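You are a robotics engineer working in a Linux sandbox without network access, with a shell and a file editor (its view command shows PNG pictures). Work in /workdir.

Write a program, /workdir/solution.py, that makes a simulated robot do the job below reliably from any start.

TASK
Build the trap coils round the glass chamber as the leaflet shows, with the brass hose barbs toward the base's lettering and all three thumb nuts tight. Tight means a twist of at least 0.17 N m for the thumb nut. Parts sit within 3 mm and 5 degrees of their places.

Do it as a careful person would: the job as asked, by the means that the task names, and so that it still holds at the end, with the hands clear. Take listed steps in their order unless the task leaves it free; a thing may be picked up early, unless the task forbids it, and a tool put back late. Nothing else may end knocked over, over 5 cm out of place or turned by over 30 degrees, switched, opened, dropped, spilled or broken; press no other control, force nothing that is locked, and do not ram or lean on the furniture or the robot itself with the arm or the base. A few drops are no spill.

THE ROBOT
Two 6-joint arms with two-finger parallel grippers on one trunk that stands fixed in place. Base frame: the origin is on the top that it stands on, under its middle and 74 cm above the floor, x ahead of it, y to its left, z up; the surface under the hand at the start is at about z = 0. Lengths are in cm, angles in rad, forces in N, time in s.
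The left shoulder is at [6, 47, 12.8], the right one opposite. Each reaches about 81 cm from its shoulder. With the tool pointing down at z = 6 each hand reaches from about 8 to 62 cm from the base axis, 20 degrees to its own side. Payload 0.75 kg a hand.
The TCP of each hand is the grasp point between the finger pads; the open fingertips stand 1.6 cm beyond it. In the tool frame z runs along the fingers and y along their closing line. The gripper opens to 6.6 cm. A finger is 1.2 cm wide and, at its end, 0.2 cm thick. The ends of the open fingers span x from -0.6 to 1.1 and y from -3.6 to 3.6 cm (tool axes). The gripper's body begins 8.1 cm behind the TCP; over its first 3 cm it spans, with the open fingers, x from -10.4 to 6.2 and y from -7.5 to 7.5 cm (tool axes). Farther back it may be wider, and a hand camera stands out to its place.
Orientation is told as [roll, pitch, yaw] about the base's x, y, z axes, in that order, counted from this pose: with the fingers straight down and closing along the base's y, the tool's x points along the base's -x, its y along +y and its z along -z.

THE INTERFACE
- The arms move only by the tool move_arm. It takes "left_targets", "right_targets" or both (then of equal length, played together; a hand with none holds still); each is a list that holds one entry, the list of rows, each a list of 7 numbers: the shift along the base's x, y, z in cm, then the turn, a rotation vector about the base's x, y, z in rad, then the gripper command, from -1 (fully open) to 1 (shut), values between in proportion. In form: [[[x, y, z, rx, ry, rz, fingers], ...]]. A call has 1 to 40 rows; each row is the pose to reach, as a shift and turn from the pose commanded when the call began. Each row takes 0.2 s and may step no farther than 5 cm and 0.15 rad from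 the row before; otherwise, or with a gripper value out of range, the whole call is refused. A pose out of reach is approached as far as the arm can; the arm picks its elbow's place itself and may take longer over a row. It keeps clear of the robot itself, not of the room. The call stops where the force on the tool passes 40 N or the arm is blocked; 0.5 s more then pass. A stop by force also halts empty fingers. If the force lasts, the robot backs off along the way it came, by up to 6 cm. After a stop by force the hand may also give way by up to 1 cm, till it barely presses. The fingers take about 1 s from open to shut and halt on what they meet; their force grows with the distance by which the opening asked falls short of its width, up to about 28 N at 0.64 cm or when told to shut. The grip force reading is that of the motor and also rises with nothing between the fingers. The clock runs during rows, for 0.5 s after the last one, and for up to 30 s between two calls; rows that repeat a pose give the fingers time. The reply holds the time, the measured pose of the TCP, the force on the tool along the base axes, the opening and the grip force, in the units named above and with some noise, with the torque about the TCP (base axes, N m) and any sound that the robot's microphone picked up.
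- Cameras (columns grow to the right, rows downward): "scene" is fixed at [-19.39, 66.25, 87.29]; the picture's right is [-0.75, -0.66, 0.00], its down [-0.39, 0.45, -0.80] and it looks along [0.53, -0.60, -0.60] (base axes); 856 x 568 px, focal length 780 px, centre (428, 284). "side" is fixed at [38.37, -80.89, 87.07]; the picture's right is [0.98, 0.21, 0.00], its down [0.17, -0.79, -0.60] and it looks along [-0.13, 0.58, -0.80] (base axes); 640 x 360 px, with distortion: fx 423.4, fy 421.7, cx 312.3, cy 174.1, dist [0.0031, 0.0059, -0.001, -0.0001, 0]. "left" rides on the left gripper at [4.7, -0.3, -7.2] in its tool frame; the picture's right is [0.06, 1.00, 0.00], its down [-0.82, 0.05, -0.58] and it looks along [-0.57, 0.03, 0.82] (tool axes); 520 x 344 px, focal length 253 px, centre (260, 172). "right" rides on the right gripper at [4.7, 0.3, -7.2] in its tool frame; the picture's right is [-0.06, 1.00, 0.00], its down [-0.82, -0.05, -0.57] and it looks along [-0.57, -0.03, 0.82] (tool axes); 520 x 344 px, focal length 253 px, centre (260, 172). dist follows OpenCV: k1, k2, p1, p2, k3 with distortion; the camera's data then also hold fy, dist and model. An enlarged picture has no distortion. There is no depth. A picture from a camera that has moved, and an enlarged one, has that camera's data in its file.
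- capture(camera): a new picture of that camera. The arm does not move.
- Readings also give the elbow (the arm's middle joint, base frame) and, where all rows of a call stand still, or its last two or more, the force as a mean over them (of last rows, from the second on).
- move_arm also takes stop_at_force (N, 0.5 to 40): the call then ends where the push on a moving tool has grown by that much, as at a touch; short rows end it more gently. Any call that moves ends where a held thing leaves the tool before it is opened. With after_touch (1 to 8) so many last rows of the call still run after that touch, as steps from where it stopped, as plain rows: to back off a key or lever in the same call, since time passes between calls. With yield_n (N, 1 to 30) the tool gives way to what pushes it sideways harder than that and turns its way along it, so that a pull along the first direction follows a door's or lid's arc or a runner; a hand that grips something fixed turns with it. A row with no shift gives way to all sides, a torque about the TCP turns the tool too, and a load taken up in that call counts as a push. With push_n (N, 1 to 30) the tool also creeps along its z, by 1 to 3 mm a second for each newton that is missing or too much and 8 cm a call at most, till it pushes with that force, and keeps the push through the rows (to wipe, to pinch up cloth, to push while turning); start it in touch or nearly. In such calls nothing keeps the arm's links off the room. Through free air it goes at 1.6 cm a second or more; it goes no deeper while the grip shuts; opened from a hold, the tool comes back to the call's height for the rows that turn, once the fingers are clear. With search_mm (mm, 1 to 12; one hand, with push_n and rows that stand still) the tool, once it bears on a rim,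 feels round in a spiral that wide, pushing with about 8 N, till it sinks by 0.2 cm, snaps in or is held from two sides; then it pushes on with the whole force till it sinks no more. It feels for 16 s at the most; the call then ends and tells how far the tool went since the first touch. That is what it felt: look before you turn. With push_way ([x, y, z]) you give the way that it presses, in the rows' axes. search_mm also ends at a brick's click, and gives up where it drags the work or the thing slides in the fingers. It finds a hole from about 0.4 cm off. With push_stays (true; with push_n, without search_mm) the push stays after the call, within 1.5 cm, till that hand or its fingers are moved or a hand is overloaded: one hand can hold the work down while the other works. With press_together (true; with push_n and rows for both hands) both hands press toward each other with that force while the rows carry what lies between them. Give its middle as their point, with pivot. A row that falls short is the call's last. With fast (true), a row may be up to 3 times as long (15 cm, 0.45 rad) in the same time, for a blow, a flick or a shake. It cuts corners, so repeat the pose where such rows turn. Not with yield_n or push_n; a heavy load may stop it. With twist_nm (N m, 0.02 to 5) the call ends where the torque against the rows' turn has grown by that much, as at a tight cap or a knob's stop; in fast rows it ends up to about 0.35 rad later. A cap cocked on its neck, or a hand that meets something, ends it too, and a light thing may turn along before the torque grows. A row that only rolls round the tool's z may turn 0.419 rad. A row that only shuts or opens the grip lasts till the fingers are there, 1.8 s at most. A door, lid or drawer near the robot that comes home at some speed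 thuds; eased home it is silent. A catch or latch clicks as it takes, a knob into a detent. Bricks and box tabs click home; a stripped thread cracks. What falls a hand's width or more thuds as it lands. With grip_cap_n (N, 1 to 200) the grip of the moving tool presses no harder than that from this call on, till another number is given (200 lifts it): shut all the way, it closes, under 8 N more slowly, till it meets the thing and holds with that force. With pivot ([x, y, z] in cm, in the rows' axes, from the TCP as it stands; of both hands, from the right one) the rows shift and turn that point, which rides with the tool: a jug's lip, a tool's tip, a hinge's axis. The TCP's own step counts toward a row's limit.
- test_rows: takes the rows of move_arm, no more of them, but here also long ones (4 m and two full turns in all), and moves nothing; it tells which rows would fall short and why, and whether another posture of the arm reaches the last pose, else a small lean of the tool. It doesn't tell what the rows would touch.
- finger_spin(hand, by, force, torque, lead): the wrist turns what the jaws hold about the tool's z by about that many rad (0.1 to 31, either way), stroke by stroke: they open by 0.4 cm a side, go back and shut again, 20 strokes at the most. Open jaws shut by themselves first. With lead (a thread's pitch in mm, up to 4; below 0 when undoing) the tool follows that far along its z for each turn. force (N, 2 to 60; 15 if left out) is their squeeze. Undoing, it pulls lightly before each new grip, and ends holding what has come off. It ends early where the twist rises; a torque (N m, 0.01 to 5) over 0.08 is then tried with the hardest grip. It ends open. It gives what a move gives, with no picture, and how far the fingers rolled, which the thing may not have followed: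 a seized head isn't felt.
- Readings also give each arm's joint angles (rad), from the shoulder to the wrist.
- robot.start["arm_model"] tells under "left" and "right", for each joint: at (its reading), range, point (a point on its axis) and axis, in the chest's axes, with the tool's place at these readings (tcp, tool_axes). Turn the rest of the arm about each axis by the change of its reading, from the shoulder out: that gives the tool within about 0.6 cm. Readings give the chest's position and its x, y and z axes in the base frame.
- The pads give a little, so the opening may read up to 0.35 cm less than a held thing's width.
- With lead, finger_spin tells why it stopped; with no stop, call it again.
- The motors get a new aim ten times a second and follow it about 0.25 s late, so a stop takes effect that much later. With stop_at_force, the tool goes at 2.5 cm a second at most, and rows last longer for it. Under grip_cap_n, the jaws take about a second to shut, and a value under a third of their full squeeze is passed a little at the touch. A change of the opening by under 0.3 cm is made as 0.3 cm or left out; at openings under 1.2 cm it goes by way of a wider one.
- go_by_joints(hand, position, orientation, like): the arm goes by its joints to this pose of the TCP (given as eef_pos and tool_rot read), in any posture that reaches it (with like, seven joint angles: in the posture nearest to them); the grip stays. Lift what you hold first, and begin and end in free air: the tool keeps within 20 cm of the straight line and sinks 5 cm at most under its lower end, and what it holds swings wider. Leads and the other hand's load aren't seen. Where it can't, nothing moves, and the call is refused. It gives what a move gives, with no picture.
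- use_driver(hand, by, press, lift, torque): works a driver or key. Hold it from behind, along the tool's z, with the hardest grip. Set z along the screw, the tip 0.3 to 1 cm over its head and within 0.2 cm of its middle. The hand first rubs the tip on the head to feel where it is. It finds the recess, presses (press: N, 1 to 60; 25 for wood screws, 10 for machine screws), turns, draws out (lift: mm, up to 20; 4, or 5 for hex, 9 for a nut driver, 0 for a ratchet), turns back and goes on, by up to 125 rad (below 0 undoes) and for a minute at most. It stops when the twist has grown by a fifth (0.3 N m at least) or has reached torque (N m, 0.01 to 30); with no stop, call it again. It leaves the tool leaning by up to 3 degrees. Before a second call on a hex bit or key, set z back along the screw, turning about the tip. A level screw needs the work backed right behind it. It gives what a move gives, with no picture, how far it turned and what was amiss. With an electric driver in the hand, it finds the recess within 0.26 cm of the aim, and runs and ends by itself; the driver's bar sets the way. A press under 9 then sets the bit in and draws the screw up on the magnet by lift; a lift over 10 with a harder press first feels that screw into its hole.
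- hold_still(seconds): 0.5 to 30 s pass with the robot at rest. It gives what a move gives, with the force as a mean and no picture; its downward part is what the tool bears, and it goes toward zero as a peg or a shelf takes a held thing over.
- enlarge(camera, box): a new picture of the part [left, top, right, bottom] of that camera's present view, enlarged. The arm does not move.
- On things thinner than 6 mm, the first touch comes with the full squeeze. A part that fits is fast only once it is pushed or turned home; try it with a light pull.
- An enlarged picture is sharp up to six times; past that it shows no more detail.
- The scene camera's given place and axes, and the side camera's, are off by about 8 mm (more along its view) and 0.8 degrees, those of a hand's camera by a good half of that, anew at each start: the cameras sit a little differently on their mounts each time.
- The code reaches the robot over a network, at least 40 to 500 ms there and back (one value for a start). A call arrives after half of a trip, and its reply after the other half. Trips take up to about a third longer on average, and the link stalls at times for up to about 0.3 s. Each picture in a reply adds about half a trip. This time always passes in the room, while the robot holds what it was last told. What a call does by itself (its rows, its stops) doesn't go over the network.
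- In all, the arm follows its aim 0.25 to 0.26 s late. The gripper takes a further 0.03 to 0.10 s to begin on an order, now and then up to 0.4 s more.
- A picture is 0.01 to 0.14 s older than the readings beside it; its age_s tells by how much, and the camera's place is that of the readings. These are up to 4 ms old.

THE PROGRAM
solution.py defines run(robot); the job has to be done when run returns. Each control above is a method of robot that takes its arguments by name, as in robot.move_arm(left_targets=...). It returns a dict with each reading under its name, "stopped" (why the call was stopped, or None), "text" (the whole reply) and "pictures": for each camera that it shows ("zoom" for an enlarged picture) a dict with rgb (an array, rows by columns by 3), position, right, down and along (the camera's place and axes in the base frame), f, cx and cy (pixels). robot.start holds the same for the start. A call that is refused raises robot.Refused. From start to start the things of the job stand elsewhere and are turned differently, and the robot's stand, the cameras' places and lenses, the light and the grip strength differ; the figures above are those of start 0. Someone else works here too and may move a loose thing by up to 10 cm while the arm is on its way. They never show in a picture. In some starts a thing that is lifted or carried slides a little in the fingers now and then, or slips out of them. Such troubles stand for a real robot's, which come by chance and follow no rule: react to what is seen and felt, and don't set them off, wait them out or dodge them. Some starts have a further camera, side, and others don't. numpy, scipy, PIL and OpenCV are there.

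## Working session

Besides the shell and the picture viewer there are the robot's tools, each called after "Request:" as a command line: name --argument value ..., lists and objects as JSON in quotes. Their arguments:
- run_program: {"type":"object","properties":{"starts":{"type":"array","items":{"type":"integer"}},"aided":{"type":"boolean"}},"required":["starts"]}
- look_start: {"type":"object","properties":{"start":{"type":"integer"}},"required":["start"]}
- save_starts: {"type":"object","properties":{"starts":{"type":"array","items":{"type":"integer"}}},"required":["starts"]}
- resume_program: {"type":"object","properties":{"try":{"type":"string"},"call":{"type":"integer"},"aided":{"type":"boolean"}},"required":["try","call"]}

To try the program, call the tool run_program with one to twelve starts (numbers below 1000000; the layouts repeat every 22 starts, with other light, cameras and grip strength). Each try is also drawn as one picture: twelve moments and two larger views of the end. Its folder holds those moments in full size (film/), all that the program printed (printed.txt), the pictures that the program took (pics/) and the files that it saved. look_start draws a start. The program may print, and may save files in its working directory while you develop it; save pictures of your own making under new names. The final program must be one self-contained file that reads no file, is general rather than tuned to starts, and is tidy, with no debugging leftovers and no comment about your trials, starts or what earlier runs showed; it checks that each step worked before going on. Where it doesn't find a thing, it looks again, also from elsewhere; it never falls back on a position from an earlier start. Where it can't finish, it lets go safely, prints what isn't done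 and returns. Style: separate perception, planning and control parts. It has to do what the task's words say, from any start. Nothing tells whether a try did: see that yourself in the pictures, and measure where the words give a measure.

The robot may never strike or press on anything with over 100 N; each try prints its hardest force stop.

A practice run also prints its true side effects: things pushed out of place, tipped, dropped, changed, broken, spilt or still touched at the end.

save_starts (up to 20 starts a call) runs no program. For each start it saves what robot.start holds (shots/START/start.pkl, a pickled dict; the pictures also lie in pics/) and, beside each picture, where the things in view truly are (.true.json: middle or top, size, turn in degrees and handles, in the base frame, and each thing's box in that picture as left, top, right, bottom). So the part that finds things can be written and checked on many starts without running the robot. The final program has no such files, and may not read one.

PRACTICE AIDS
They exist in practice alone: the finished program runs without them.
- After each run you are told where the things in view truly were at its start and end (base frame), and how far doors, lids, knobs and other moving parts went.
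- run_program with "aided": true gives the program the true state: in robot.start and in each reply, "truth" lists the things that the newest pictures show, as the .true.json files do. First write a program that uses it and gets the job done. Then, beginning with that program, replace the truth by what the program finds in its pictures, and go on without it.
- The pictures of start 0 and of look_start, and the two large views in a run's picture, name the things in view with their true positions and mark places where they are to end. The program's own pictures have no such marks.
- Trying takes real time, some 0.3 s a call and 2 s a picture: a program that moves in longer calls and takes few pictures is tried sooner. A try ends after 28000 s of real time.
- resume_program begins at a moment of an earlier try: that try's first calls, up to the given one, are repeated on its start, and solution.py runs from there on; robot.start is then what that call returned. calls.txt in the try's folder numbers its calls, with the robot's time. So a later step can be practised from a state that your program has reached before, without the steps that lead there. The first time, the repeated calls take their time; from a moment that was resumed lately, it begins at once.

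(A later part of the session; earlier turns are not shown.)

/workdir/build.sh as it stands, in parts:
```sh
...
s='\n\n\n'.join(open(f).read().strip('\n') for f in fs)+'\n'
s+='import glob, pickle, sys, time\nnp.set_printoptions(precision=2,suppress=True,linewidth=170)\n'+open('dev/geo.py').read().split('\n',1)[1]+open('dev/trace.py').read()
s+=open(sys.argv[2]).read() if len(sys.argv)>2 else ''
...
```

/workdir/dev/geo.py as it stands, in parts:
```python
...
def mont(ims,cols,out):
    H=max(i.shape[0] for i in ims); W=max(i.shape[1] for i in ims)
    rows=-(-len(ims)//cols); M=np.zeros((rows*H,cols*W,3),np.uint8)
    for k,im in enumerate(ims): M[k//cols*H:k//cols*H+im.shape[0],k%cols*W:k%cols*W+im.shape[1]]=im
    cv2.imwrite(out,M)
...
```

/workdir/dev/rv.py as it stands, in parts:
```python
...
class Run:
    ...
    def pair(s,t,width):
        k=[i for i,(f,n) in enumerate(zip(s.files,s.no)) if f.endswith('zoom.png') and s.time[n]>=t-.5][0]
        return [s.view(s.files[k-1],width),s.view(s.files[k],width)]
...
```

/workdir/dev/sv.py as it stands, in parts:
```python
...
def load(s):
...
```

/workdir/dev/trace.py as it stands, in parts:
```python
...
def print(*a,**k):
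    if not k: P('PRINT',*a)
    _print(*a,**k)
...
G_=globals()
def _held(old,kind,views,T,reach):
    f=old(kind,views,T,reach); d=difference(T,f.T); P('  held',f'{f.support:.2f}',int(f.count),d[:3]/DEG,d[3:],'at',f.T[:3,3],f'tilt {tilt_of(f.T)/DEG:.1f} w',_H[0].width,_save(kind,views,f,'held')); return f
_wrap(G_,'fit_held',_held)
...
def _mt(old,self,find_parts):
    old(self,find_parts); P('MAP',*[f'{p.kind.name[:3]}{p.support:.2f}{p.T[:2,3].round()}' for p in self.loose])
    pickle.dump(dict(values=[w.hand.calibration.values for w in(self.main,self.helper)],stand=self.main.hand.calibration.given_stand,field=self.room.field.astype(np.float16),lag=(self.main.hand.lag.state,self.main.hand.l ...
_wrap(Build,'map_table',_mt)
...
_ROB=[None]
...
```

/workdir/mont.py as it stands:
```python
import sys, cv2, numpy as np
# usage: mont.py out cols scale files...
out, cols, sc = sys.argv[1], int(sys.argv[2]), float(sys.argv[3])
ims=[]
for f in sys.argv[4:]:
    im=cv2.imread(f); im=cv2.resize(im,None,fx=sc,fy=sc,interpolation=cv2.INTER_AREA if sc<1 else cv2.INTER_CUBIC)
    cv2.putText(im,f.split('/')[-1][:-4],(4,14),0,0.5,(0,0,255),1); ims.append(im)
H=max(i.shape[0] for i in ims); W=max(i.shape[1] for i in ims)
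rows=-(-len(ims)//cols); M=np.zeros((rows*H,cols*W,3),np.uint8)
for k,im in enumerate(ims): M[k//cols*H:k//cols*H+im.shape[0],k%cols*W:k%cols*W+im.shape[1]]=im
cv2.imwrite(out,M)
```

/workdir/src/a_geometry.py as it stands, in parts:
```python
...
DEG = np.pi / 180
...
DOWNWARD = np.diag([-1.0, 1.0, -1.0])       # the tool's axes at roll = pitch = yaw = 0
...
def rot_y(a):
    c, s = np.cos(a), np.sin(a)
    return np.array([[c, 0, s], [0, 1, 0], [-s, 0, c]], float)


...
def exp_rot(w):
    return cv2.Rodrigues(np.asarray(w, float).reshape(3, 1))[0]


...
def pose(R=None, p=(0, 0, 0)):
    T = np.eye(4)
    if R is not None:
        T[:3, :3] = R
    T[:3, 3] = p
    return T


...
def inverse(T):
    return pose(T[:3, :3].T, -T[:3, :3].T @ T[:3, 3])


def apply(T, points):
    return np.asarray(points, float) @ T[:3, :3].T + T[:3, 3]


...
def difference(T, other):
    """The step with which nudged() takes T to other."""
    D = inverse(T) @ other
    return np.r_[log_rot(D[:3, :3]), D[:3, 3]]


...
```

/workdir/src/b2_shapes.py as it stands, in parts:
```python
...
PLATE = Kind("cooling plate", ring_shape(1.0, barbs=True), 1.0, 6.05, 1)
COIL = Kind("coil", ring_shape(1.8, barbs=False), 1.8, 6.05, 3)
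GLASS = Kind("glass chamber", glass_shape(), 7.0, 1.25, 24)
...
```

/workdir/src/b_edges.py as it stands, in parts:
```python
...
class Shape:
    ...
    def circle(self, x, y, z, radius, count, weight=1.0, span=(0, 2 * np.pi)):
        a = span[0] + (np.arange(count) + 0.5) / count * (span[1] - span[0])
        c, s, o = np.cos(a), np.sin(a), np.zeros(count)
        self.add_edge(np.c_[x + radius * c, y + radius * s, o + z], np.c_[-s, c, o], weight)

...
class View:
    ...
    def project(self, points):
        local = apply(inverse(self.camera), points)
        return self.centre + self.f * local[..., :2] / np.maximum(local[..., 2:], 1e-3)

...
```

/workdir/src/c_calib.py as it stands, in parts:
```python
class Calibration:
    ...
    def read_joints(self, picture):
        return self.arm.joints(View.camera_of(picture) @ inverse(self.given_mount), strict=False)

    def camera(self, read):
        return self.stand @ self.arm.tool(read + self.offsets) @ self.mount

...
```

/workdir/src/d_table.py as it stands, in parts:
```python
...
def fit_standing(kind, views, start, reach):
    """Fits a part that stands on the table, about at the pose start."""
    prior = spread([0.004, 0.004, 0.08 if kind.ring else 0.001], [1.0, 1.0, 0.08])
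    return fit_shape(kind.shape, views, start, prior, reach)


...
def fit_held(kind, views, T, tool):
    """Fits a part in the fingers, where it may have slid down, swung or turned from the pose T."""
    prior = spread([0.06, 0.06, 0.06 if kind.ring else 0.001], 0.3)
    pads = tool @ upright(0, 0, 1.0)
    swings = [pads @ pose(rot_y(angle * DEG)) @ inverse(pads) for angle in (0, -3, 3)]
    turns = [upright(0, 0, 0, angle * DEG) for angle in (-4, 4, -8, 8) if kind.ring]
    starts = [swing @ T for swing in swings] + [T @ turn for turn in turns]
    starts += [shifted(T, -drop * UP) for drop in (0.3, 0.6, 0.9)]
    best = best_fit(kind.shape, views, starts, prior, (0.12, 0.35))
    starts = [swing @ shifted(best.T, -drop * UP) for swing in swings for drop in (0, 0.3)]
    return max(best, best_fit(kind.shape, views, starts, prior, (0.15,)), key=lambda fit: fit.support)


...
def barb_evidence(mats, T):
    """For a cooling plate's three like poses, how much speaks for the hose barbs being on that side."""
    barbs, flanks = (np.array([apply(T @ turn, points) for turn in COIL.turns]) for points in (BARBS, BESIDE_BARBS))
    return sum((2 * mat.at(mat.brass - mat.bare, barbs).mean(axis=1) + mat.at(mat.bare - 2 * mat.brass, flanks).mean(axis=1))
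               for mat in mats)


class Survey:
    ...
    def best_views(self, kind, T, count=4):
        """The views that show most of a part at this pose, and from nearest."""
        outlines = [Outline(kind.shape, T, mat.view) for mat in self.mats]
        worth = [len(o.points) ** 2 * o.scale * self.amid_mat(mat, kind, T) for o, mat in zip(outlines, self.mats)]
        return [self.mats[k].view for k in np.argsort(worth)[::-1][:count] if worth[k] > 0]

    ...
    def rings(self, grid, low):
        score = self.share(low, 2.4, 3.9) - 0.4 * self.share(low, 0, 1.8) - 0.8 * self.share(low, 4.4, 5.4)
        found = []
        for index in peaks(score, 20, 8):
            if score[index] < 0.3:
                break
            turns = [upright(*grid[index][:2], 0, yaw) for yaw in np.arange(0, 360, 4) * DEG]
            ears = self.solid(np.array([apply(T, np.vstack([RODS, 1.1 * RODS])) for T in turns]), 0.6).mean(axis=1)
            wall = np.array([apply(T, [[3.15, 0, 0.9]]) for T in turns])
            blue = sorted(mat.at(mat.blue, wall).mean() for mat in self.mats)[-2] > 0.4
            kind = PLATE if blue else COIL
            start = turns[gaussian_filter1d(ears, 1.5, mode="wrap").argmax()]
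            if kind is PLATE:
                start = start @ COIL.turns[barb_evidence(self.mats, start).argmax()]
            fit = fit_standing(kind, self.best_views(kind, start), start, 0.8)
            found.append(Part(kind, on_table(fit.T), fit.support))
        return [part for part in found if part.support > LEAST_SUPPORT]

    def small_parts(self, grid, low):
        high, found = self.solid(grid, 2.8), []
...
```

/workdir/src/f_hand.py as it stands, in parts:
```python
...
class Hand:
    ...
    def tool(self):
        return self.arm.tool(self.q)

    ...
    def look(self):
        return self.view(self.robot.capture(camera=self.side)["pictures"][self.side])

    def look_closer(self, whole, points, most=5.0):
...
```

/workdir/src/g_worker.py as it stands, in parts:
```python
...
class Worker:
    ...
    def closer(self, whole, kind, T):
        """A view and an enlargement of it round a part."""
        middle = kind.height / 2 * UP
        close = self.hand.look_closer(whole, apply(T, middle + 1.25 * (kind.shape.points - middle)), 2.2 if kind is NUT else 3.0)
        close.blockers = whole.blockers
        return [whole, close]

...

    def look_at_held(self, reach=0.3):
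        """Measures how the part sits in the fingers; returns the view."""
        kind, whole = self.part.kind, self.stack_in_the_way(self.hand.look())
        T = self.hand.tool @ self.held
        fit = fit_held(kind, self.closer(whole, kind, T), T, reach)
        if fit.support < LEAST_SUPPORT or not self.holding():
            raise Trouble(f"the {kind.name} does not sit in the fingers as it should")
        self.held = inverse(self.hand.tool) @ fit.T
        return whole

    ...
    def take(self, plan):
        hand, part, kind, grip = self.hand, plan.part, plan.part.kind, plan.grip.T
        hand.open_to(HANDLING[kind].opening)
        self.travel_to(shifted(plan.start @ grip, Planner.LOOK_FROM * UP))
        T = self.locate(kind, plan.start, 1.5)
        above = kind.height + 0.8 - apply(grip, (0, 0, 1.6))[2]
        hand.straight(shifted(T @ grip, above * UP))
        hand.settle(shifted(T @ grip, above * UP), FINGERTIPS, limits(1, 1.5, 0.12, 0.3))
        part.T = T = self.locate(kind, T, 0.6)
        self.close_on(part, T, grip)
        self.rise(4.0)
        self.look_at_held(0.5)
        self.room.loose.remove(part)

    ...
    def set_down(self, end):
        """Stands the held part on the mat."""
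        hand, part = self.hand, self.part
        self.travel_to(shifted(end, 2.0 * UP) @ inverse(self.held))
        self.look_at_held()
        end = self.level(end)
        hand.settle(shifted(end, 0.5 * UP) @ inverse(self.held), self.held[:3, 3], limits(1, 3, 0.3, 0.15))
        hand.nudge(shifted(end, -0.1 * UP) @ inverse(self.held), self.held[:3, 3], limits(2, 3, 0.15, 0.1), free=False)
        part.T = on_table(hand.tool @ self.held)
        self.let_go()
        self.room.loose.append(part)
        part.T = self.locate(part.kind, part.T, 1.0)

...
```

```bash
cd /workdir && python3 - <<'PY'
import re
def sub(f,a,b,n=1):
    s=open(f).read(); assert s.count(a)>=1,(f,a); open(f,'w').write(s.replace(a,b) if n==0 else s.replace(a,b,n))
sub('src/d_table.py','''    swings = [pads @ pose(rot_y(angle * DEG)) @ inverse(pads) for angle in (0, -3, 3)]
''','''    swings = [pads @ pose(exp_rot(np.array(turn) * DEG)) @ inverse(pads)
              for turn in ((0, 0, 0), (0, -3, 0), (0, 3, 0), (-2, 0, 0), (2, 0, 0))]
''')
sub('src/g_worker.py','def look_at_held(self, reach=0.3):','def look_at_held(self):')
sub('src/g_worker.py','self.closer(whole, kind, T), T, reach)','self.closer(whole, kind, T), T, self.hand.tool)')
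sub('src/g_worker.py','self.look_at_held(0.5)','self.look_at_held()')
PY
cat src/a_geometry.py | sed -n 1,120p; cat src/a2_arm.py src/c_calib.py; cat dev/geo.py
```

```text
"""Builds the trap coil stack: cooling plate, coil, glass chamber, three spacers, coil,
cooling plate and three thumb nuts.

The file has five parts: geometry, perception, planning, control and the task itself.
Lengths are in cm and angles in rad. Poses are 4 x 4 matrices.
"""
import copy
import itertools

import cv2
import numpy as np
from scipy.ndimage import distance_transform_edt, gaussian_filter1d, map_coordinates
from scipy.spatial import ConvexHull
from scipy.spatial.transform import Rotation

# ======================================================================================
# GEOMETRY
# ======================================================================================
DEG = np.pi / 180
UP = np.array([0.0, 0.0, 1.0])
DOWNWARD = np.diag([-1.0, 1.0, -1.0])       # the tool's axes at roll = pitch = yaw = 0


def unit(v):
    v = np.asarray(v, float)
    return v / np.maximum(np.linalg.norm(v, axis=-1, keepdims=True), 1e-12)


def wrap(angle, period=2 * np.pi):
    return (angle + period / 2) % period - period / 2


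def rot_x(a):
    c, s = np.cos(a), np.sin(a)
    return np.array([[1, 0, 0], [0, c, -s], [0, s, c]], float)


def rot_y(a):
    c, s = np.cos(a), np.sin(a)
    return np.array([[c, 0, s], [0, 1, 0], [-s, 0, c]], float)


def rot_z(a):
    c, s = np.cos(a), np.sin(a)
    return np.array([[c, -s, 0], [s, c, 0], [0, 0, 1]], float)


def exp_rot(w):
    return cv2.Rodrigues(np.asarray(w, float).reshape(3, 1))[0]


def log_rot(R):
    return Rotation.from_matrix(R).as_rotvec()


def rot_between(a, b):
    """The smallest rotation that takes direction a to direction b."""
    a, b = unit(a), unit(b)
    axis = np.cross(a, b)
    return exp_rot(unit(axis) * np.arctan2(np.linalg.norm(axis), a @ b))


def pose(R=None, p=(0, 0, 0)):
    T = np.eye(4)
    if R is not None:
        T[:3, :3] = R
    T[:3, 3] = p
    return T


def upright(x, y, z=0.0, yaw=0.0):
    return pose(rot_z(yaw), (x, y, z))


def inverse(T):
    return pose(T[:3, :3].T, -T[:3, :3].T @ T[:3, 3])


def apply(T, points):
    return np.asarray(points, float) @ T[:3, :3].T + T[:3, 3]


def shifted(T, shift):
    return pose(T[:3, :3], T[:3, 3] + shift)


def at_height(T, height):
    return shifted(T, (height - T[2, 3]) * UP)


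def nudged(T, step):
    """T moved by step = (turn, shift), both in its own axes."""
    return T @ pose(exp_rot(step[:3]), step[3:])


def difference(T, other):
    """The step with which nudged() takes T to other."""
    D = inverse(T) @ other
    return np.r_[log_rot(D[:3, :3]), D[:3, 3]]


def between(T, other, count):
    """So many poses along the straight way from T to other, the last of them other itself."""
    turn = log_rot(other[:3, :3] @ T[:3, :3].T)
    return [pose(exp_rot(turn * share) @ T[:3, :3], T[:3, 3] + share * (other[:3, 3] - T[:3, 3]))
            for share in np.arange(1, count + 1) / count]


def yaw_of(T):
    return np.arctan2(T[1, 0] - T[0, 1], T[0, 0] + T[1, 1])


def tilt_of(T):
    return np.arccos(np.clip(T[2, 2], -1, 1))


def heading(angle):
    return np.array([np.cos(angle), np.sin(angle), 0.0])


class Arm:
    """Kinematics of one arm: waist, shoulder, elbow, forearm roll, wrist pitch and wrist roll.

    The shoulder's angle counts from the vertical and the elbow's from the straight arm.
    """

    def __init__(self, start, side):
        model = start["arm_model"][side]
        chest = np.array(start["chest position"], float)
        points, tcp = np.array(model["point"], float) + chest, np.array(model["tcp"], float) + chest
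        self.side, self.shoulder, self.stand = side, points[1], np.eye(4)
        self.upper = np.linalg.norm(points[3] - points[1])
        self.fore = np.linalg.norm(points[5] - points[3])
        self.hand = np.linalg.norm(tcp - points[5])
        motors = [0, 1, 3, 4, 5, 6]
        at_start = self.joints(self.read_pose(start), strict=False)
        zero = (at_start - np.array(model["at"])[motors]) * [0, 1, 1, 0, 1, 0]
        self.low, self.high = (np.array(model["range"], float)[motors] + zero[:, None]).T

    def standing(self, stand):
        """The same arm, told in a frame in which the robot's base frame has the pose stand."""
        arm = copy.copy(self)
        arm.stand = stand
        return arm

    def read_pose(self, reply):
        turn = Rotation.from_euler("xyz", reply[self.side + "_tool_rot"]).as_matrix()
        return pose(turn @ DOWNWARD, reply[self.side + "_eef_pos"])

    def chain(self, q):
        """The elbow, the wrist and the tool's pose."""
        waist = rot_z(q[0])
        elbow = self.shoulder + waist @ rot_y(q[1])[:, 2] * self.upper
        R = waist @ rot_y(q[1] + q[2])
        wrist = elbow + R[:, 2] * self.fore
        R = R @ rot_z(q[3]) @ rot_y(q[4]) @ rot_z(q[5])
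        return apply(self.stand, elbow), apply(self.stand, wrist), self.stand @ pose(R, wrist + R[:, 2] * self.hand)

    def tool(self, q):
        return self.chain(q)[2]

    def joints(self, T, strict=True, margin=0.08):
        """Joint angles for a tool pose; if strict, None where it is not well within reach."""
        T = inverse(self.stand) @ T
        wrist = T[:3, 3] - self.hand * T[:3, 2] - self.shoulder
        cos = (wrist @ wrist - self.upper ** 2 - self.fore ** 2) / (2 * self.upper * self.fore)
        elbow = np.arccos(np.clip(cos, -1, 1))
        waist = np.arctan2(wrist[1], wrist[0])
        shoulder = (np.arctan2(np.hypot(*wrist[:2]), wrist[2])
                    - np.arctan2(self.fore * np.sin(elbow), self.upper + self.fore * np.cos(elbow)))
        M = (rot_z(waist) @ rot_y(shoulder + elbow)).T @ T[:3, :3]
        q = np.array([waist, shoulder, elbow, np.arctan2(M[1, 2], M[0, 2]),
                      np.arccos(np.clip(M[2, 2], -1, 1)), np.arctan2(M[2, 1], -M[2, 0])])
        if strict and (min(elbow, q[4]) < 0.22 + margin or abs(q[3]) > 1.3
                       or np.any(q < self.low + margin) or np.any(q > self.high - margin)):
            return None
        return q

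    def slopes(self, q):
        """Turn and shift of the tool, in base axes, for a small turn of each joint."""
        T, columns = self.tool(q), []
        for step in np.eye(6) * 1e-5:
            moved = self.tool(q + step)
            D = moved[:3, :3] @ T[:3, :3].T
            columns.append(np.r_[D[2, 1], D[0, 2], D[1, 0], moved[:3, 3] - T[:3, 3]] / 1e-5)
        return np.array(columns).T


class Calibration:
    """The errors of an arm's joint readings, of its camera's mount and of its stand, worked out
    from sights of the kit's base, whose frame is the one that everything is told in."""

    PRIOR = np.r_[[0.4 * DEG] * 3, [2.5 * DEG] * 3, [0.45 * DEG] * 3, [0.45] * 3,
                  0.5 * DEG, 0.5 * DEG, 2.0 * DEG, 2.0, 2.0, 0.3]

    def __init__(self, arm, start, stand):
        self.arm, self.given_stand = arm, stand
        self.given_mount = inverse(arm.read_pose(start)) @ View.camera_of(start["pictures"][arm.side])
        self.values, self.covariance = np.zeros(18), np.diag(self.PRIOR ** 2)
        self.sights = []

    @property
    def offsets(self):
        return self.values[:6]

    @property
    def mount(self):
        return nudged(self.given_mount, self.values[6:12])

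    @property
    def stand(self):
        return nudged(np.eye(4), self.values[12:]) @ self.given_stand

    def read_joints(self, picture):
        return self.arm.joints(View.camera_of(picture) @ inverse(self.given_mount), strict=False)

    def camera(self, read):
        return self.stand @ self.arm.tool(read + self.offsets) @ self.mount

    def slopes(self, read):
        """How the base, as the camera sees it, moves with each of the values."""
        kept, seen, columns = self.values, inverse(self.camera(read)), []
        for step in np.eye(18) * 1e-5:
            self.values = kept + step
            columns.append(difference(seen, inverse(self.camera(read))) / 1e-5)
        self.values = kept
        return np.array(columns).T

    def doubt(self, read):
        """Covariance of the base's pose, as the camera should see it."""
        slopes = self.slopes(read)
        return slopes @ self.covariance @ slopes.T + spread(0.15 * DEG, 0.06)

    def add(self, read, seen, covariance):
        """Takes in one more sight: the base's pose in the camera's frame at these readings."""
        self.sights.append((read, seen, np.linalg.inv(covariance + spread(0.05 * DEG, 0.02))))
        for _ in range(3 if len(self.sights) < 8 else 1):
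            information = np.diag(self.PRIOR ** -2.0)
            pull = -information @ self.values
            for read, seen, stiffness in self.sights:
                slopes, gap = self.slopes(read), difference(inverse(self.camera(read)), seen)
                weighted = stiffness / (1 + gap @ stiffness @ gap / 30) @ slopes
                information = information + slopes.T @ weighted
                pull = pull + weighted.T @ gap
            self.covariance = np.linalg.inv(information)
            self.values = self.values + self.covariance @ pull


exec(open('/workdir/dev/lib.py').read())
def draw(view,items,blockers=(),scale=1,col=(255,0,255)):
    im=cv2.resize(view.rgb,None,fx=scale,fy=scale,interpolation=cv2.INTER_CUBIC)
    for shape,T in items:
        o=Outline(shape,T,view,blockers)
        for p in o.pixels:
            q=(p+.5)*scale-.5
            cv2.circle(im,(int(round(q[0]*16)),int(round(q[1]*16))),14,col,-1,cv2.LINE_AA,4)
    return im[...,::-1].copy()
def mont(ims,cols,out):
    H=max(i.shape[0] for i in ims); W=max(i.shape[1] for i in ims)
    rows=-(-len(ims)//cols); M=np.zeros((rows*H,cols*W,3),np.uint8)
    for k,im in enumerate(ims): M[k//cols*H:k//cols*H+im.shape[0],k%cols*W:k%cols*W+im.shape[1]]=im
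    cv2.imwrite(out,M)
def bundle(make,par,free,obs,iters=6,reach=4,priors=None,width=1.2):
    """obs: list of [views, T, blockers]; refines the free parameters and all poses"""
    for it in range(iters):
        sh=make(par); shp=[make({**par,k:par[k]+1e-3}) for k in free]
        n=len(free); S=np.eye(n)*1e-1; b=np.zeros(n); keep=[]; tot=[]
        for ob in obs:
            views,T,bl=ob; A=np.eye(6)*1e-2;B=np.zeros((6,n));C=np.zeros((n,n));ra=np.zeros(6);rc=np.zeros(n)
            for v in views:
                o=Outline(sh,T,v,bl)
                if not len(o.points): continue
                o.search(reach); mv,J=o.linearise(T); g,w=o.match(mv,width if it>1 else width*2)
                eye=apply(inverse(T),v.camera[:3,3])
                G=np.stack([np.sum((s.edges(eye)[0][o.index]-o.points)/1e-3*J[:,3:],1) for s in shp],1)
                A+=(J*w[:,None]).T@J;B+=(J*w[:,None]).T@G;C+=(G*w[:,None]).T@G;ra+=J.T@(w*g);rc+=G.T@(w*g); tot.append(np.sqrt((w*g*g).sum()/max(w.sum(),1e-9)))
            Ai=np.linalg.inv(A); S+=C-B.T@Ai@B; b+=rc-B.T@Ai@ra; keep.append((Ai,B,ra))
        d=np.linalg.solve(S,b)
        for k,x in zip(free,d): par[k]+=x
        for ob,(Ai,B,ra) in zip(obs,keep): ob[1]=nudged(ob[1],Ai@(ra-B@d))
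    sd=np.sqrt(np.diag(np.linalg.inv(S)))*.5
    print('rms',np.mean(tot).round(3),' '.join(f'{k}={par[k]:.3f}({s:.3f})' for k,s in zip(free,sd)))
    return par
```

```bash
cd /workdir && time python3 dev/held.py glas 021 2>&1 | tail -30
```

```text
start10 glas 22 0.82->0.85   [-0.03 -0.01  0.36] [ 0.   -0.01 -0.34] vs old [ 0. -0. -0.] tilt 0.9->0.8
start11 glas 15 0.52->0.62 F [ 0.92 -0.44 -0.33] [ 0.17  0.24 -0.06] vs old [ 0.15 -0.01 -0.1 ] tilt 2.9->0.4
start11 glas 16 0.89->0.90   [-0.44  0.42  0.36] [-0.16 -0.18  0.11] vs old [ 0.  0. -0.] tilt 3.1->3.0
start2 glas 17 0.74->0.76   [ 1.44 -0.08 -0.02] [0.02 0.16 0.01] vs old [-0.06  0.01  0.01] tilt 0.9->1.4
start2 glas 19 0.78->0.76   [-0.22  2.33 -0.03] [-0.3  -0.02  0.05] vs old [-0.16 -0.28  0.07] tilt 1.1->3.4
start6 glas 18 0.50->0.58 F [ 1.58 -0.08 -0.  ] [-0.06  0.16  0.1 ] vs old [-0.32 -0.08  0.02] tilt 3.3->1.5
start6 glas 19 0.61->0.78   [-0.29 -0.1   0.  ] [-0.03 -0.03  0.03] vs old [-0.24 -0.22  0.09] tilt 0.9->3.3
start6 glas 20 0.74->0.74   [-0.72 -2.63  0.05] [ 0.27 -0.07 -0.01] vs old [-0.02 -0.01 -0.  ] tilt 0.3->0.4
start7 glas 15 0.67->0.85 F [ 0.55  0.93 -0.  ] [-0.12  0.06  0.03] vs old [-0.21 -0.26  0.08] tilt 1.5->0.9
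start7 glas 16 0.62->0.84   [-0.09  0.04  0.03] [-0.   -0.02 -0.01] vs old [-0.11 -0.3   0.07] tilt 0.9->2.4
start7 glas 17 0.63->0.78   [ 0.03  4.32 -0.03] [-0.42  0.01  0.03] vs old [-0.15 -0.37  0.15] tilt 3.1->5.8
start7 glas 19 0.80->0.78   [-0.5  -1.82  0.02] [ 0.21 -0.04 -0.02] vs old [ 0.   -0.01  0.01] tilt 0.5->0.6
start8 glas 16 0.79->0.85   [ 0.69  0.1  -0.37] [-0.01  0.08 -0.24] vs old [-0.12  0.01  0.03] tilt 1.0->1.4
glas 40 [0.78 0.82 0.48] [0.5  0.58 0.46]
real	0m11.173s
user	0m21.139s
sys	0m0.194s
```

```bash
cd /workdir && ls /tmp/h_start*_1[5-9].jpg; grep -n -A14 "TAKE right glass" runs/021_start7/out.txt | cut -c1-190; grep -n -A10 "TAKE right glass" runs/021_start6/out.txt | cut -c1-190; python3 mont.py /tmp/m.jpg 3 1 /tmp/h_start11_15.jpg /tmp/h_start6_18.jpg /tmp/h_start6_19.jpg /tmp/h_start6_20.jpg /tmp/h_start7_17.jpg /tmp/h_start2_19.jpg
```

```text
/tmp/h_start10_15.jpg
/tmp/h_start10_16.jpg
/tmp/h_start10_17.jpg
/tmp/h_start11_15.jpg
/tmp/h_start12_15.jpg
/tmp/h_start12_17.jpg
/tmp/h_start13_17.jpg
/tmp/h_start2_17.jpg
/tmp/h_start2_18.jpg
/tmp/h_start2_19.jpg
/tmp/h_start6_18.jpg
/tmp/h_start6_19.jpg
/tmp/h_start7_17.jpg
/tmp/h_start7_18.jpg
/tmp/h_start7_19.jpg
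/tmp/h_start9_17.jpg
/tmp/h_start9_18.jpg
/tmp/h_start9_19.jpg
44:[270] TAKE right glass chamber [-0.07 11.56] cost 0.09 lean 0 part in tool [0.2 0.  6.9] q [55. 41. 66. -0. 73. -5.] end [0.   0.   1.05]
45-[276]   locate 0.78 215 [-0.05 11.61  0.04] moved [0.02 0.05] 0.0 d13
46-[281]   locate 0.81 215 [-0.03 11.62  0.01] moved [0.02 0.01] -0.0 d14
47-[294]   held 0.67 170 [-0.1  -1.18 -0.  ] [ 0.14 -0.04 -0.02] at [ 0.14 11.81  3.91] tilt 1.5 w 1.9 d15
48-[294] ENTER right
49-[300]   held 0.62 170 [ 0.74  0.02 -0.  ] [-0.02  0.09  0.03] at [-0.09  0.03  5.12] tilt 0.9 w 1.9 d16
50-[300]   sight 0.79 89 [-0.03 -0.01 -0.03] [0.02 0.   0.  ] tip [0.02 0.01 0.  ]
51-[320]   settle True 12 [ 0.19  0.33 -0.27] [-0.05 -0.   -0.02]
52-[322]   push miss [-0.04  0.15  0.13] [-0.16 -0.36 -0.7 ] F [0.1, 3.0, 6.5]
53-[324]   push miss [-0.63  1.05 -0.14] [-0.24 -0.48 -0.68] F [-0.8, -0.1, 4.6]
54-[324]   held 0.63 173 [ 0.09  3.97 -0.  ] [-0.34  0.02 -0.05] at [0.07 0.16 1.75] tilt 3.1 w 1.9 d17
55-[327]   held 0.62 172 [-0.44  1.43 -0.  ] [-0.23 -0.06  0.09] at [-0.01 -0.05  3.02] tilt 4.7 w 1.9 d18
56-[327]   sight 0.79 79 [-0.02  0.01 -0.04] [0.02 0.02 0.01] tip [0.02 0.03 0.01]
57-[336]   push miss [ 0.53 -0.63  0.14] [ 0.   -0.06 -0.01] F [-0.3, 1.3, -0.4]
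58-[336]   held 0.80 160 [-0.33 -0.37  0.  ] [-0.01 -0.03  0.04] at [0.05 0.04 1.19] tilt 0.5 w 1.9 d19
55:[362] TAKE right glass chamber [ -7.51 -14.06] cost 0.09 lean 0 part in tool [0.2 0.  6.9] q [ 34.   1. 123.   0.  56.   4.] end [0.   0.   1.05]
56-[368]   locate 0.78 215 [ -7.49 -14.07   0.06] moved [ 0.02 -0.  ] -0.0 d16
57-[372]   locate 0.82 215 [ -7.49 -14.08   0.09] moved [-0.   -0.02] 0.0 d17
58-[385]   held 0.50 180 [ 0.3 -2.3 -0. ] [0.17 0.13 0.02] at [ -7.05 -13.85   4.22] tilt 3.3 w 1.93 d18
59-[385] ENTER right
60-[391]   held 0.61 173 [0.51 0.66 0.  ] [-0.11  0.07  0.01] at [-0.15 -0.03  5.07] tilt 0.9 w 1.93 d19
61-[391]   sight 0.82 83 [-0.04 -0.02 -0.02] [ 0.01 -0.01  0.  ] tip [0.01 0.   0.  ]
62-[397]   push miss [ 0.38 -0.69  0.16] [ 0.   -0.03 -0.  ] F [-0.8, 0.4, -1.2]
63-[397]   held 0.74 163 [ 0.03 -0.46  0.  ] [-0.06  0.03  0.06] at [0.01 0.04 1.26] tilt 0.3 w 1.93 d20
64-[400]   slide miss [-0.06  0.08 -0.02] [-0.04 -0.04  0.02] F [1.8, 1.3, 0.6]
65-[405]   stacked 0.82 209 [0.07 0.03 0.05] z 1.05 tilt 0.4 d21
```

View /tmp/m.jpg

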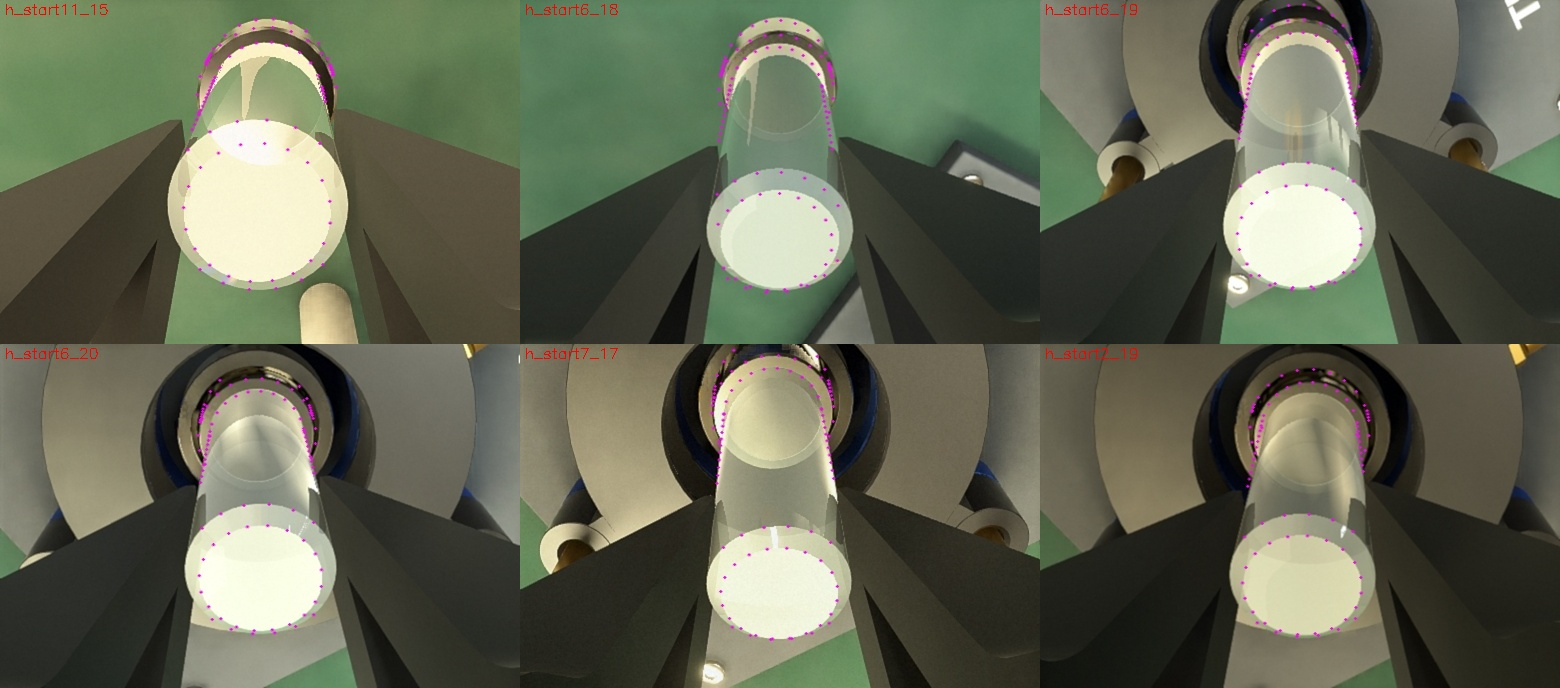

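```bash
cd /workdir && cat > /tmp/g.py <<'PY'
exec(open('/workdir/dev/rv.py').read())
ims=[]
for name,t in (('021_start11',None),('021_start6',None),('021_start7',None)):
    r=Run(name); k=[i for i,l in enumerate(r.log) if 'TAKE right glass' in l][0]
    l=[l for l in r.log[k:] if ' held ' in l][0]; t=int(l[1:].split(']')[0]); vs=r.pair(t,1.9); tool=vs[0].tool
    T=tool@pose(DOWNWARD.T,(0.2,0,6.9)); f=fit_held(GLASS,vs,T,tool); v=vs[1]
    print(name,f.support,(inverse(tool)@f.T)[:3,2:].T)
    c=v.project(apply(f.T,(0,0,.8))); S=5; x0,y0=int(c[0]-90),max(int(c[1]-80),0)
    im=cv2.resize(v.rgb[y0:y0+150,x0:x0+180],None,fx=3,fy=3,interpolation=cv2.INTER_CUBIC); raw=im.copy()
    a=np.arange(0,360,8)*DEG
    for z,rr,col in((0,1.245,(255,0,0)),(1.2,1.245,(255,0,255)),(1.2,1.0,(0,0,255))):
        for p in v.project(apply(f.T,np.c_[rr*np.cos(a),rr*np.sin(a),0*a+z])): cv2.circle(im,tuple(((p-(x0,y0)+.5)*3).astype(int).tolist()),1,col,-1)
    ims+=[raw[...,::-1],im[...,::-1]]
mont(ims[::2]+ims[1::2],3,'/tmp/m.jpg')
PY
python3 /tmp/g.py
```

```text
021_start11 0.5778841041998939 [[ 0.19 -0.01 -0.98]
 [-1.07  0.19  6.9 ]]
021_start6 0.5707762557077627 [[ 0.   -0.03 -1.  ]
 [ 0.26  0.17  6.8 ]]
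021_start7 0.8530612244897959 [[-0.02 -0.01 -1.  ]
 [ 0.32  0.06  6.87]]
```

View /tmp/m.jpg

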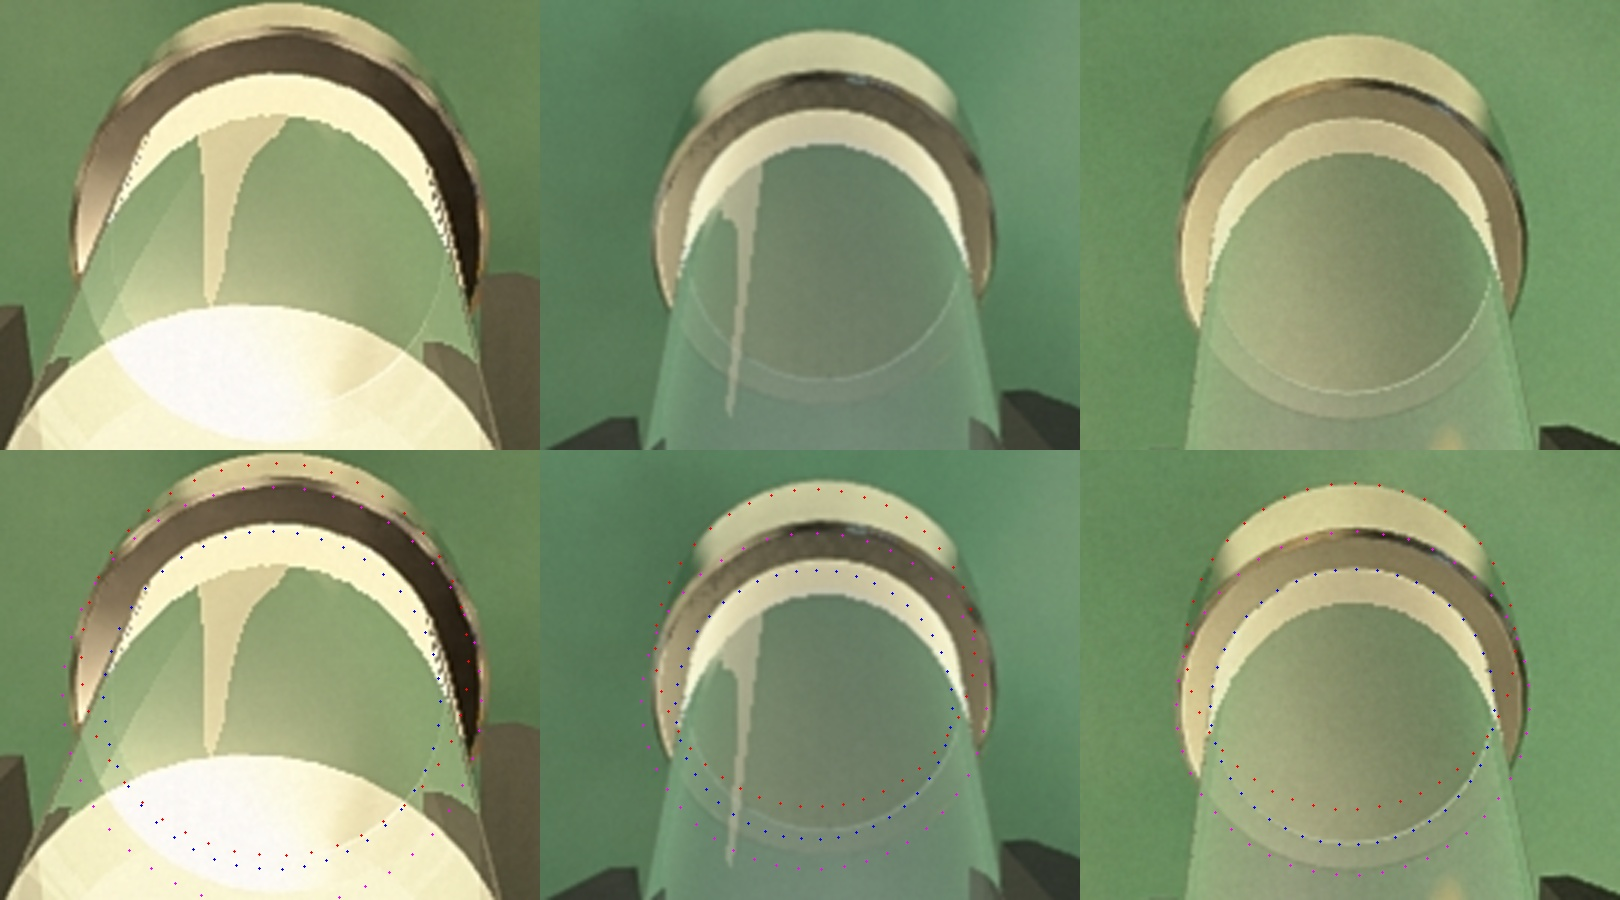

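```bash
cd /workdir && cat > /tmp/g.py <<'PY'
exec(open('/workdir/dev/rv.py').read())
for n in range(2,14):
    r=Run(f'021_start{n}'); D=[]
    for i,f in enumerate(r.files):
        if f.endswith('zoom.png') and r.files[i-1].endswith('right.png'):
            a,b=(r.cal.camera(r.cal.read_joints(json.load(open(x[:-4]+'.json')))) for x in (r.files[i-1],f))
            d=difference(a,b); D.append((np.linalg.norm(d[3:]),np.linalg.norm(d[:3])/DEG,r.time[r.no[i]]))
    D=np.array(D); print(n,len(D),np.percentile(D[:,0],[50,90,99]).round(3),[(int(t),round(a,2)) for a,b,t in D if a>.04][:12])
PY
python3 /tmp/g.py
```

```text
2 107 [0.01 0.01 0.02] []
3 102 [0.   0.01 0.02] [(102, np.float64(0.05))]
4 105 [0.   0.01 0.02] []
5 105 [0.   0.01 0.01] []
6 105 [0.01 0.01 0.08] [(362, np.float64(0.13)), (385, np.float64(0.08)), (416, np.float64(0.08))]
7 104 [0.   0.01 0.04] []
8 107 [0.   0.01 0.01] []
9 105 [0.   0.01 0.05] [(619, np.float64(0.06)), (706, np.float64(0.05)), (1131, np.float64(0.04))]
10 117 [0.01 0.01 0.02] [(626, np.float64(0.09))]
11 105 [0.   0.01 0.06] [(279, np.float64(0.13)), (291, np.float64(0.06))]
12 107 [0.   0.01 0.02] []
13 105 [0.   0.01 0.02] [(618, np.float64(0.06))]
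```

```bash
cd /workdir && python3 - <<'PY'
def sub(f,a,b):
    s=open(f).read(); assert s.count(a)==1,(f,a,s.count(a)); open(f,'w').write(s.replace(a,b))
sub('src/f_hand.py','''        return self.view(self.robot.capture(camera=self.side)["pictures"][self.side])
''','''        """A view from the hand's camera, taken anew if the hand had not yet come to rest."""
        before = self.tool[:3, 3]
        view = self.view(self.robot.capture(camera=self.side)["pictures"][self.side])
        if np.linalg.norm(self.tool[:3, 3] - before) > 0.035:
            self.robot.hold_still(seconds=0.5)
            view = self.view(self.robot.capture(camera=self.side)["pictures"][self.side])
        return view
''')
sub('src/d_table.py','''            if kind is PLATE:
                start = start @ COIL.turns[barb_evidence(self.mats, start).argmax()]
            fit = fit_standing(kind, self.best_views(kind, start), start, 0.8)
''','''            fit = fit_standing(kind, self.best_views(kind, start), start, 0.8)
            if kind is PLATE:
                start = fit.T @ COIL.turns[barb_evidence(self.mats, fit.T).argmax()]
                fit = fit_standing(kind, self.best_views(kind, start), start, 0.3)
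''')
sub('dev/trace.py',"pickle.dump(dict(values=","pickle.dump(dict(start=_ROB[0].start,values=")
sub('dev/trace.py',"def _held(old,kind,views,T,reach):\n    f=old(kind,views,T,reach)","def _held(old,kind,views,T,tool):\n    f=old(kind,views,T,tool)")
PY
cat dev/sv.py; cat dev/lib.py; head -c 900 shots/6/pics/*scene*.true.json
```

```text
exec(open('/workdir/dev/geo.py').read())
import json
NAMES={'cooling plate':'plate','magnet coil':'coil','glass trap chamber':'glass','spacer':'spacer','thumb nut':'nut'}
SV={int(f.split('start')[1].split('/')[0]):f for f in sorted(glob.glob('/workdir/runs/*/survey.pkl'))}
def load(s):
    D=pickle.load(open(SV[s],'rb')); cal=Calibration(Arm(D['start'],'right'),D['start'],D['stand']); cal.values=D['values']; vs=[]
    for p,c,r in D['views']:
        v=View(p,c); v.read=r; v.blockers=[(finger_shape(6.6),c@inverse(cal.mount),.1)]; vs.append(v)
    th={}
    for f in glob.glob(f'/workdir/shots/{s}/pics/*.true.json'):
        for t in json.load(open(f))['things']:
            if t['name'] in NAMES: th[tuple(t['centre'])]=t
    tr=[]
    for c,t in th.items():
        k=NAMES[t['name']]; yaw=(t['yaw']+90)*DEG; p=np.array([c[0],c[1],0])-heading(yaw)*{'coil':.975,'plate':.05}.get(k,0)
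        T=cal.stand@upright(p[0],p[1],0,yaw); tr.append((k,upright(*T[:2,3],0,yaw_of(T))))
    return D,cal,vs,tr

def align(tr,ps):
    A=np.array([T[:2,3] for k,T in tr]); Bp=np.array([p.T[:2,3] for p in ps]); d=np.linalg.norm(A[:,None]-Bp[None],axis=2); j=d.argmin(1); ok=d.min(1)<3
    a,b=A[ok],Bp[j[ok]]; a0,b0=a-a.mean(0),b-b.mean(0); th=np.arctan2((a0[:,0]*b0[:,1]-a0[:,1]*b0[:,0]).sum(),(a0*b0).sum())
    M=upright(*(b.mean(0)-rot_z(th)[:2,:2]@a.mean(0)),0,th); return [(k,M@T) for k,T in tr]
K={'plate':PLATE,'coil':COIL,'glass':GLASS,'spacer':SPACER,'nut':NUT}
import glob, pickle, sys, time
for _f in sorted(glob.glob('/workdir/src/[a-z]_*.py')+glob.glob('/workdir/src/[a-z][0-9]_*.py'),key=lambda f:(f.split('/')[-1][0],f.split('/')[-1][1].replace('_','0'))):
    exec(compile(open(_f).read(),_f,'exec'))
np.set_printoptions(precision=2,suppress=True,linewidth=170)
{"time_s": 0.0, "things": [{"name": "cooling plate", "centre": [16.5, -3.5, 0.5], "size": [10.7, 12.0, 1.0], "yaw": -102.0, "tilt": 0, "foot_top_z": [0.0, 1.0], "box": [462, 368, 535, 424]}, {"name": "magnet coil", "centre": [40.8, 0.3, 0.9], "size": [10.7, 10.2, 1.8], "yaw": -8.0, "tilt": 0, "foot_top_z": [0.0, 1.8], "box": [317, 327, 383, 385]}, {"name": "cooling plate", "centre": [15.1, -23.8, 0.5], "size": [10.7, 12.0, 1.0], "yaw": -115.0, "tilt": 0, "foot_top_z": [0.0, 1.0], "box": [514, 286, 577, 334]}, {"name": "magnet coil", "centre": [43.6, -32.9, 0.9], "size": [10.7, 10.2, 1.8], "yaw": 98.0, "tilt": 0, "foot_top_z": [0.0, 1.8], "box": [378, 211, 435, 252]}, {"name": "glass trap chamber", "centre": [27.3, -32.8, 3.5], "size": [2.5, 2.5, 7.0], "yaw": 66.0, "tilt": 0, "foot_top_z": [0.0, 7.0], "box": [484, 226, 499, 264]}, {"name": "spacer", "centre": [36.6, 9.5, 1.8], "size": [1.
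```

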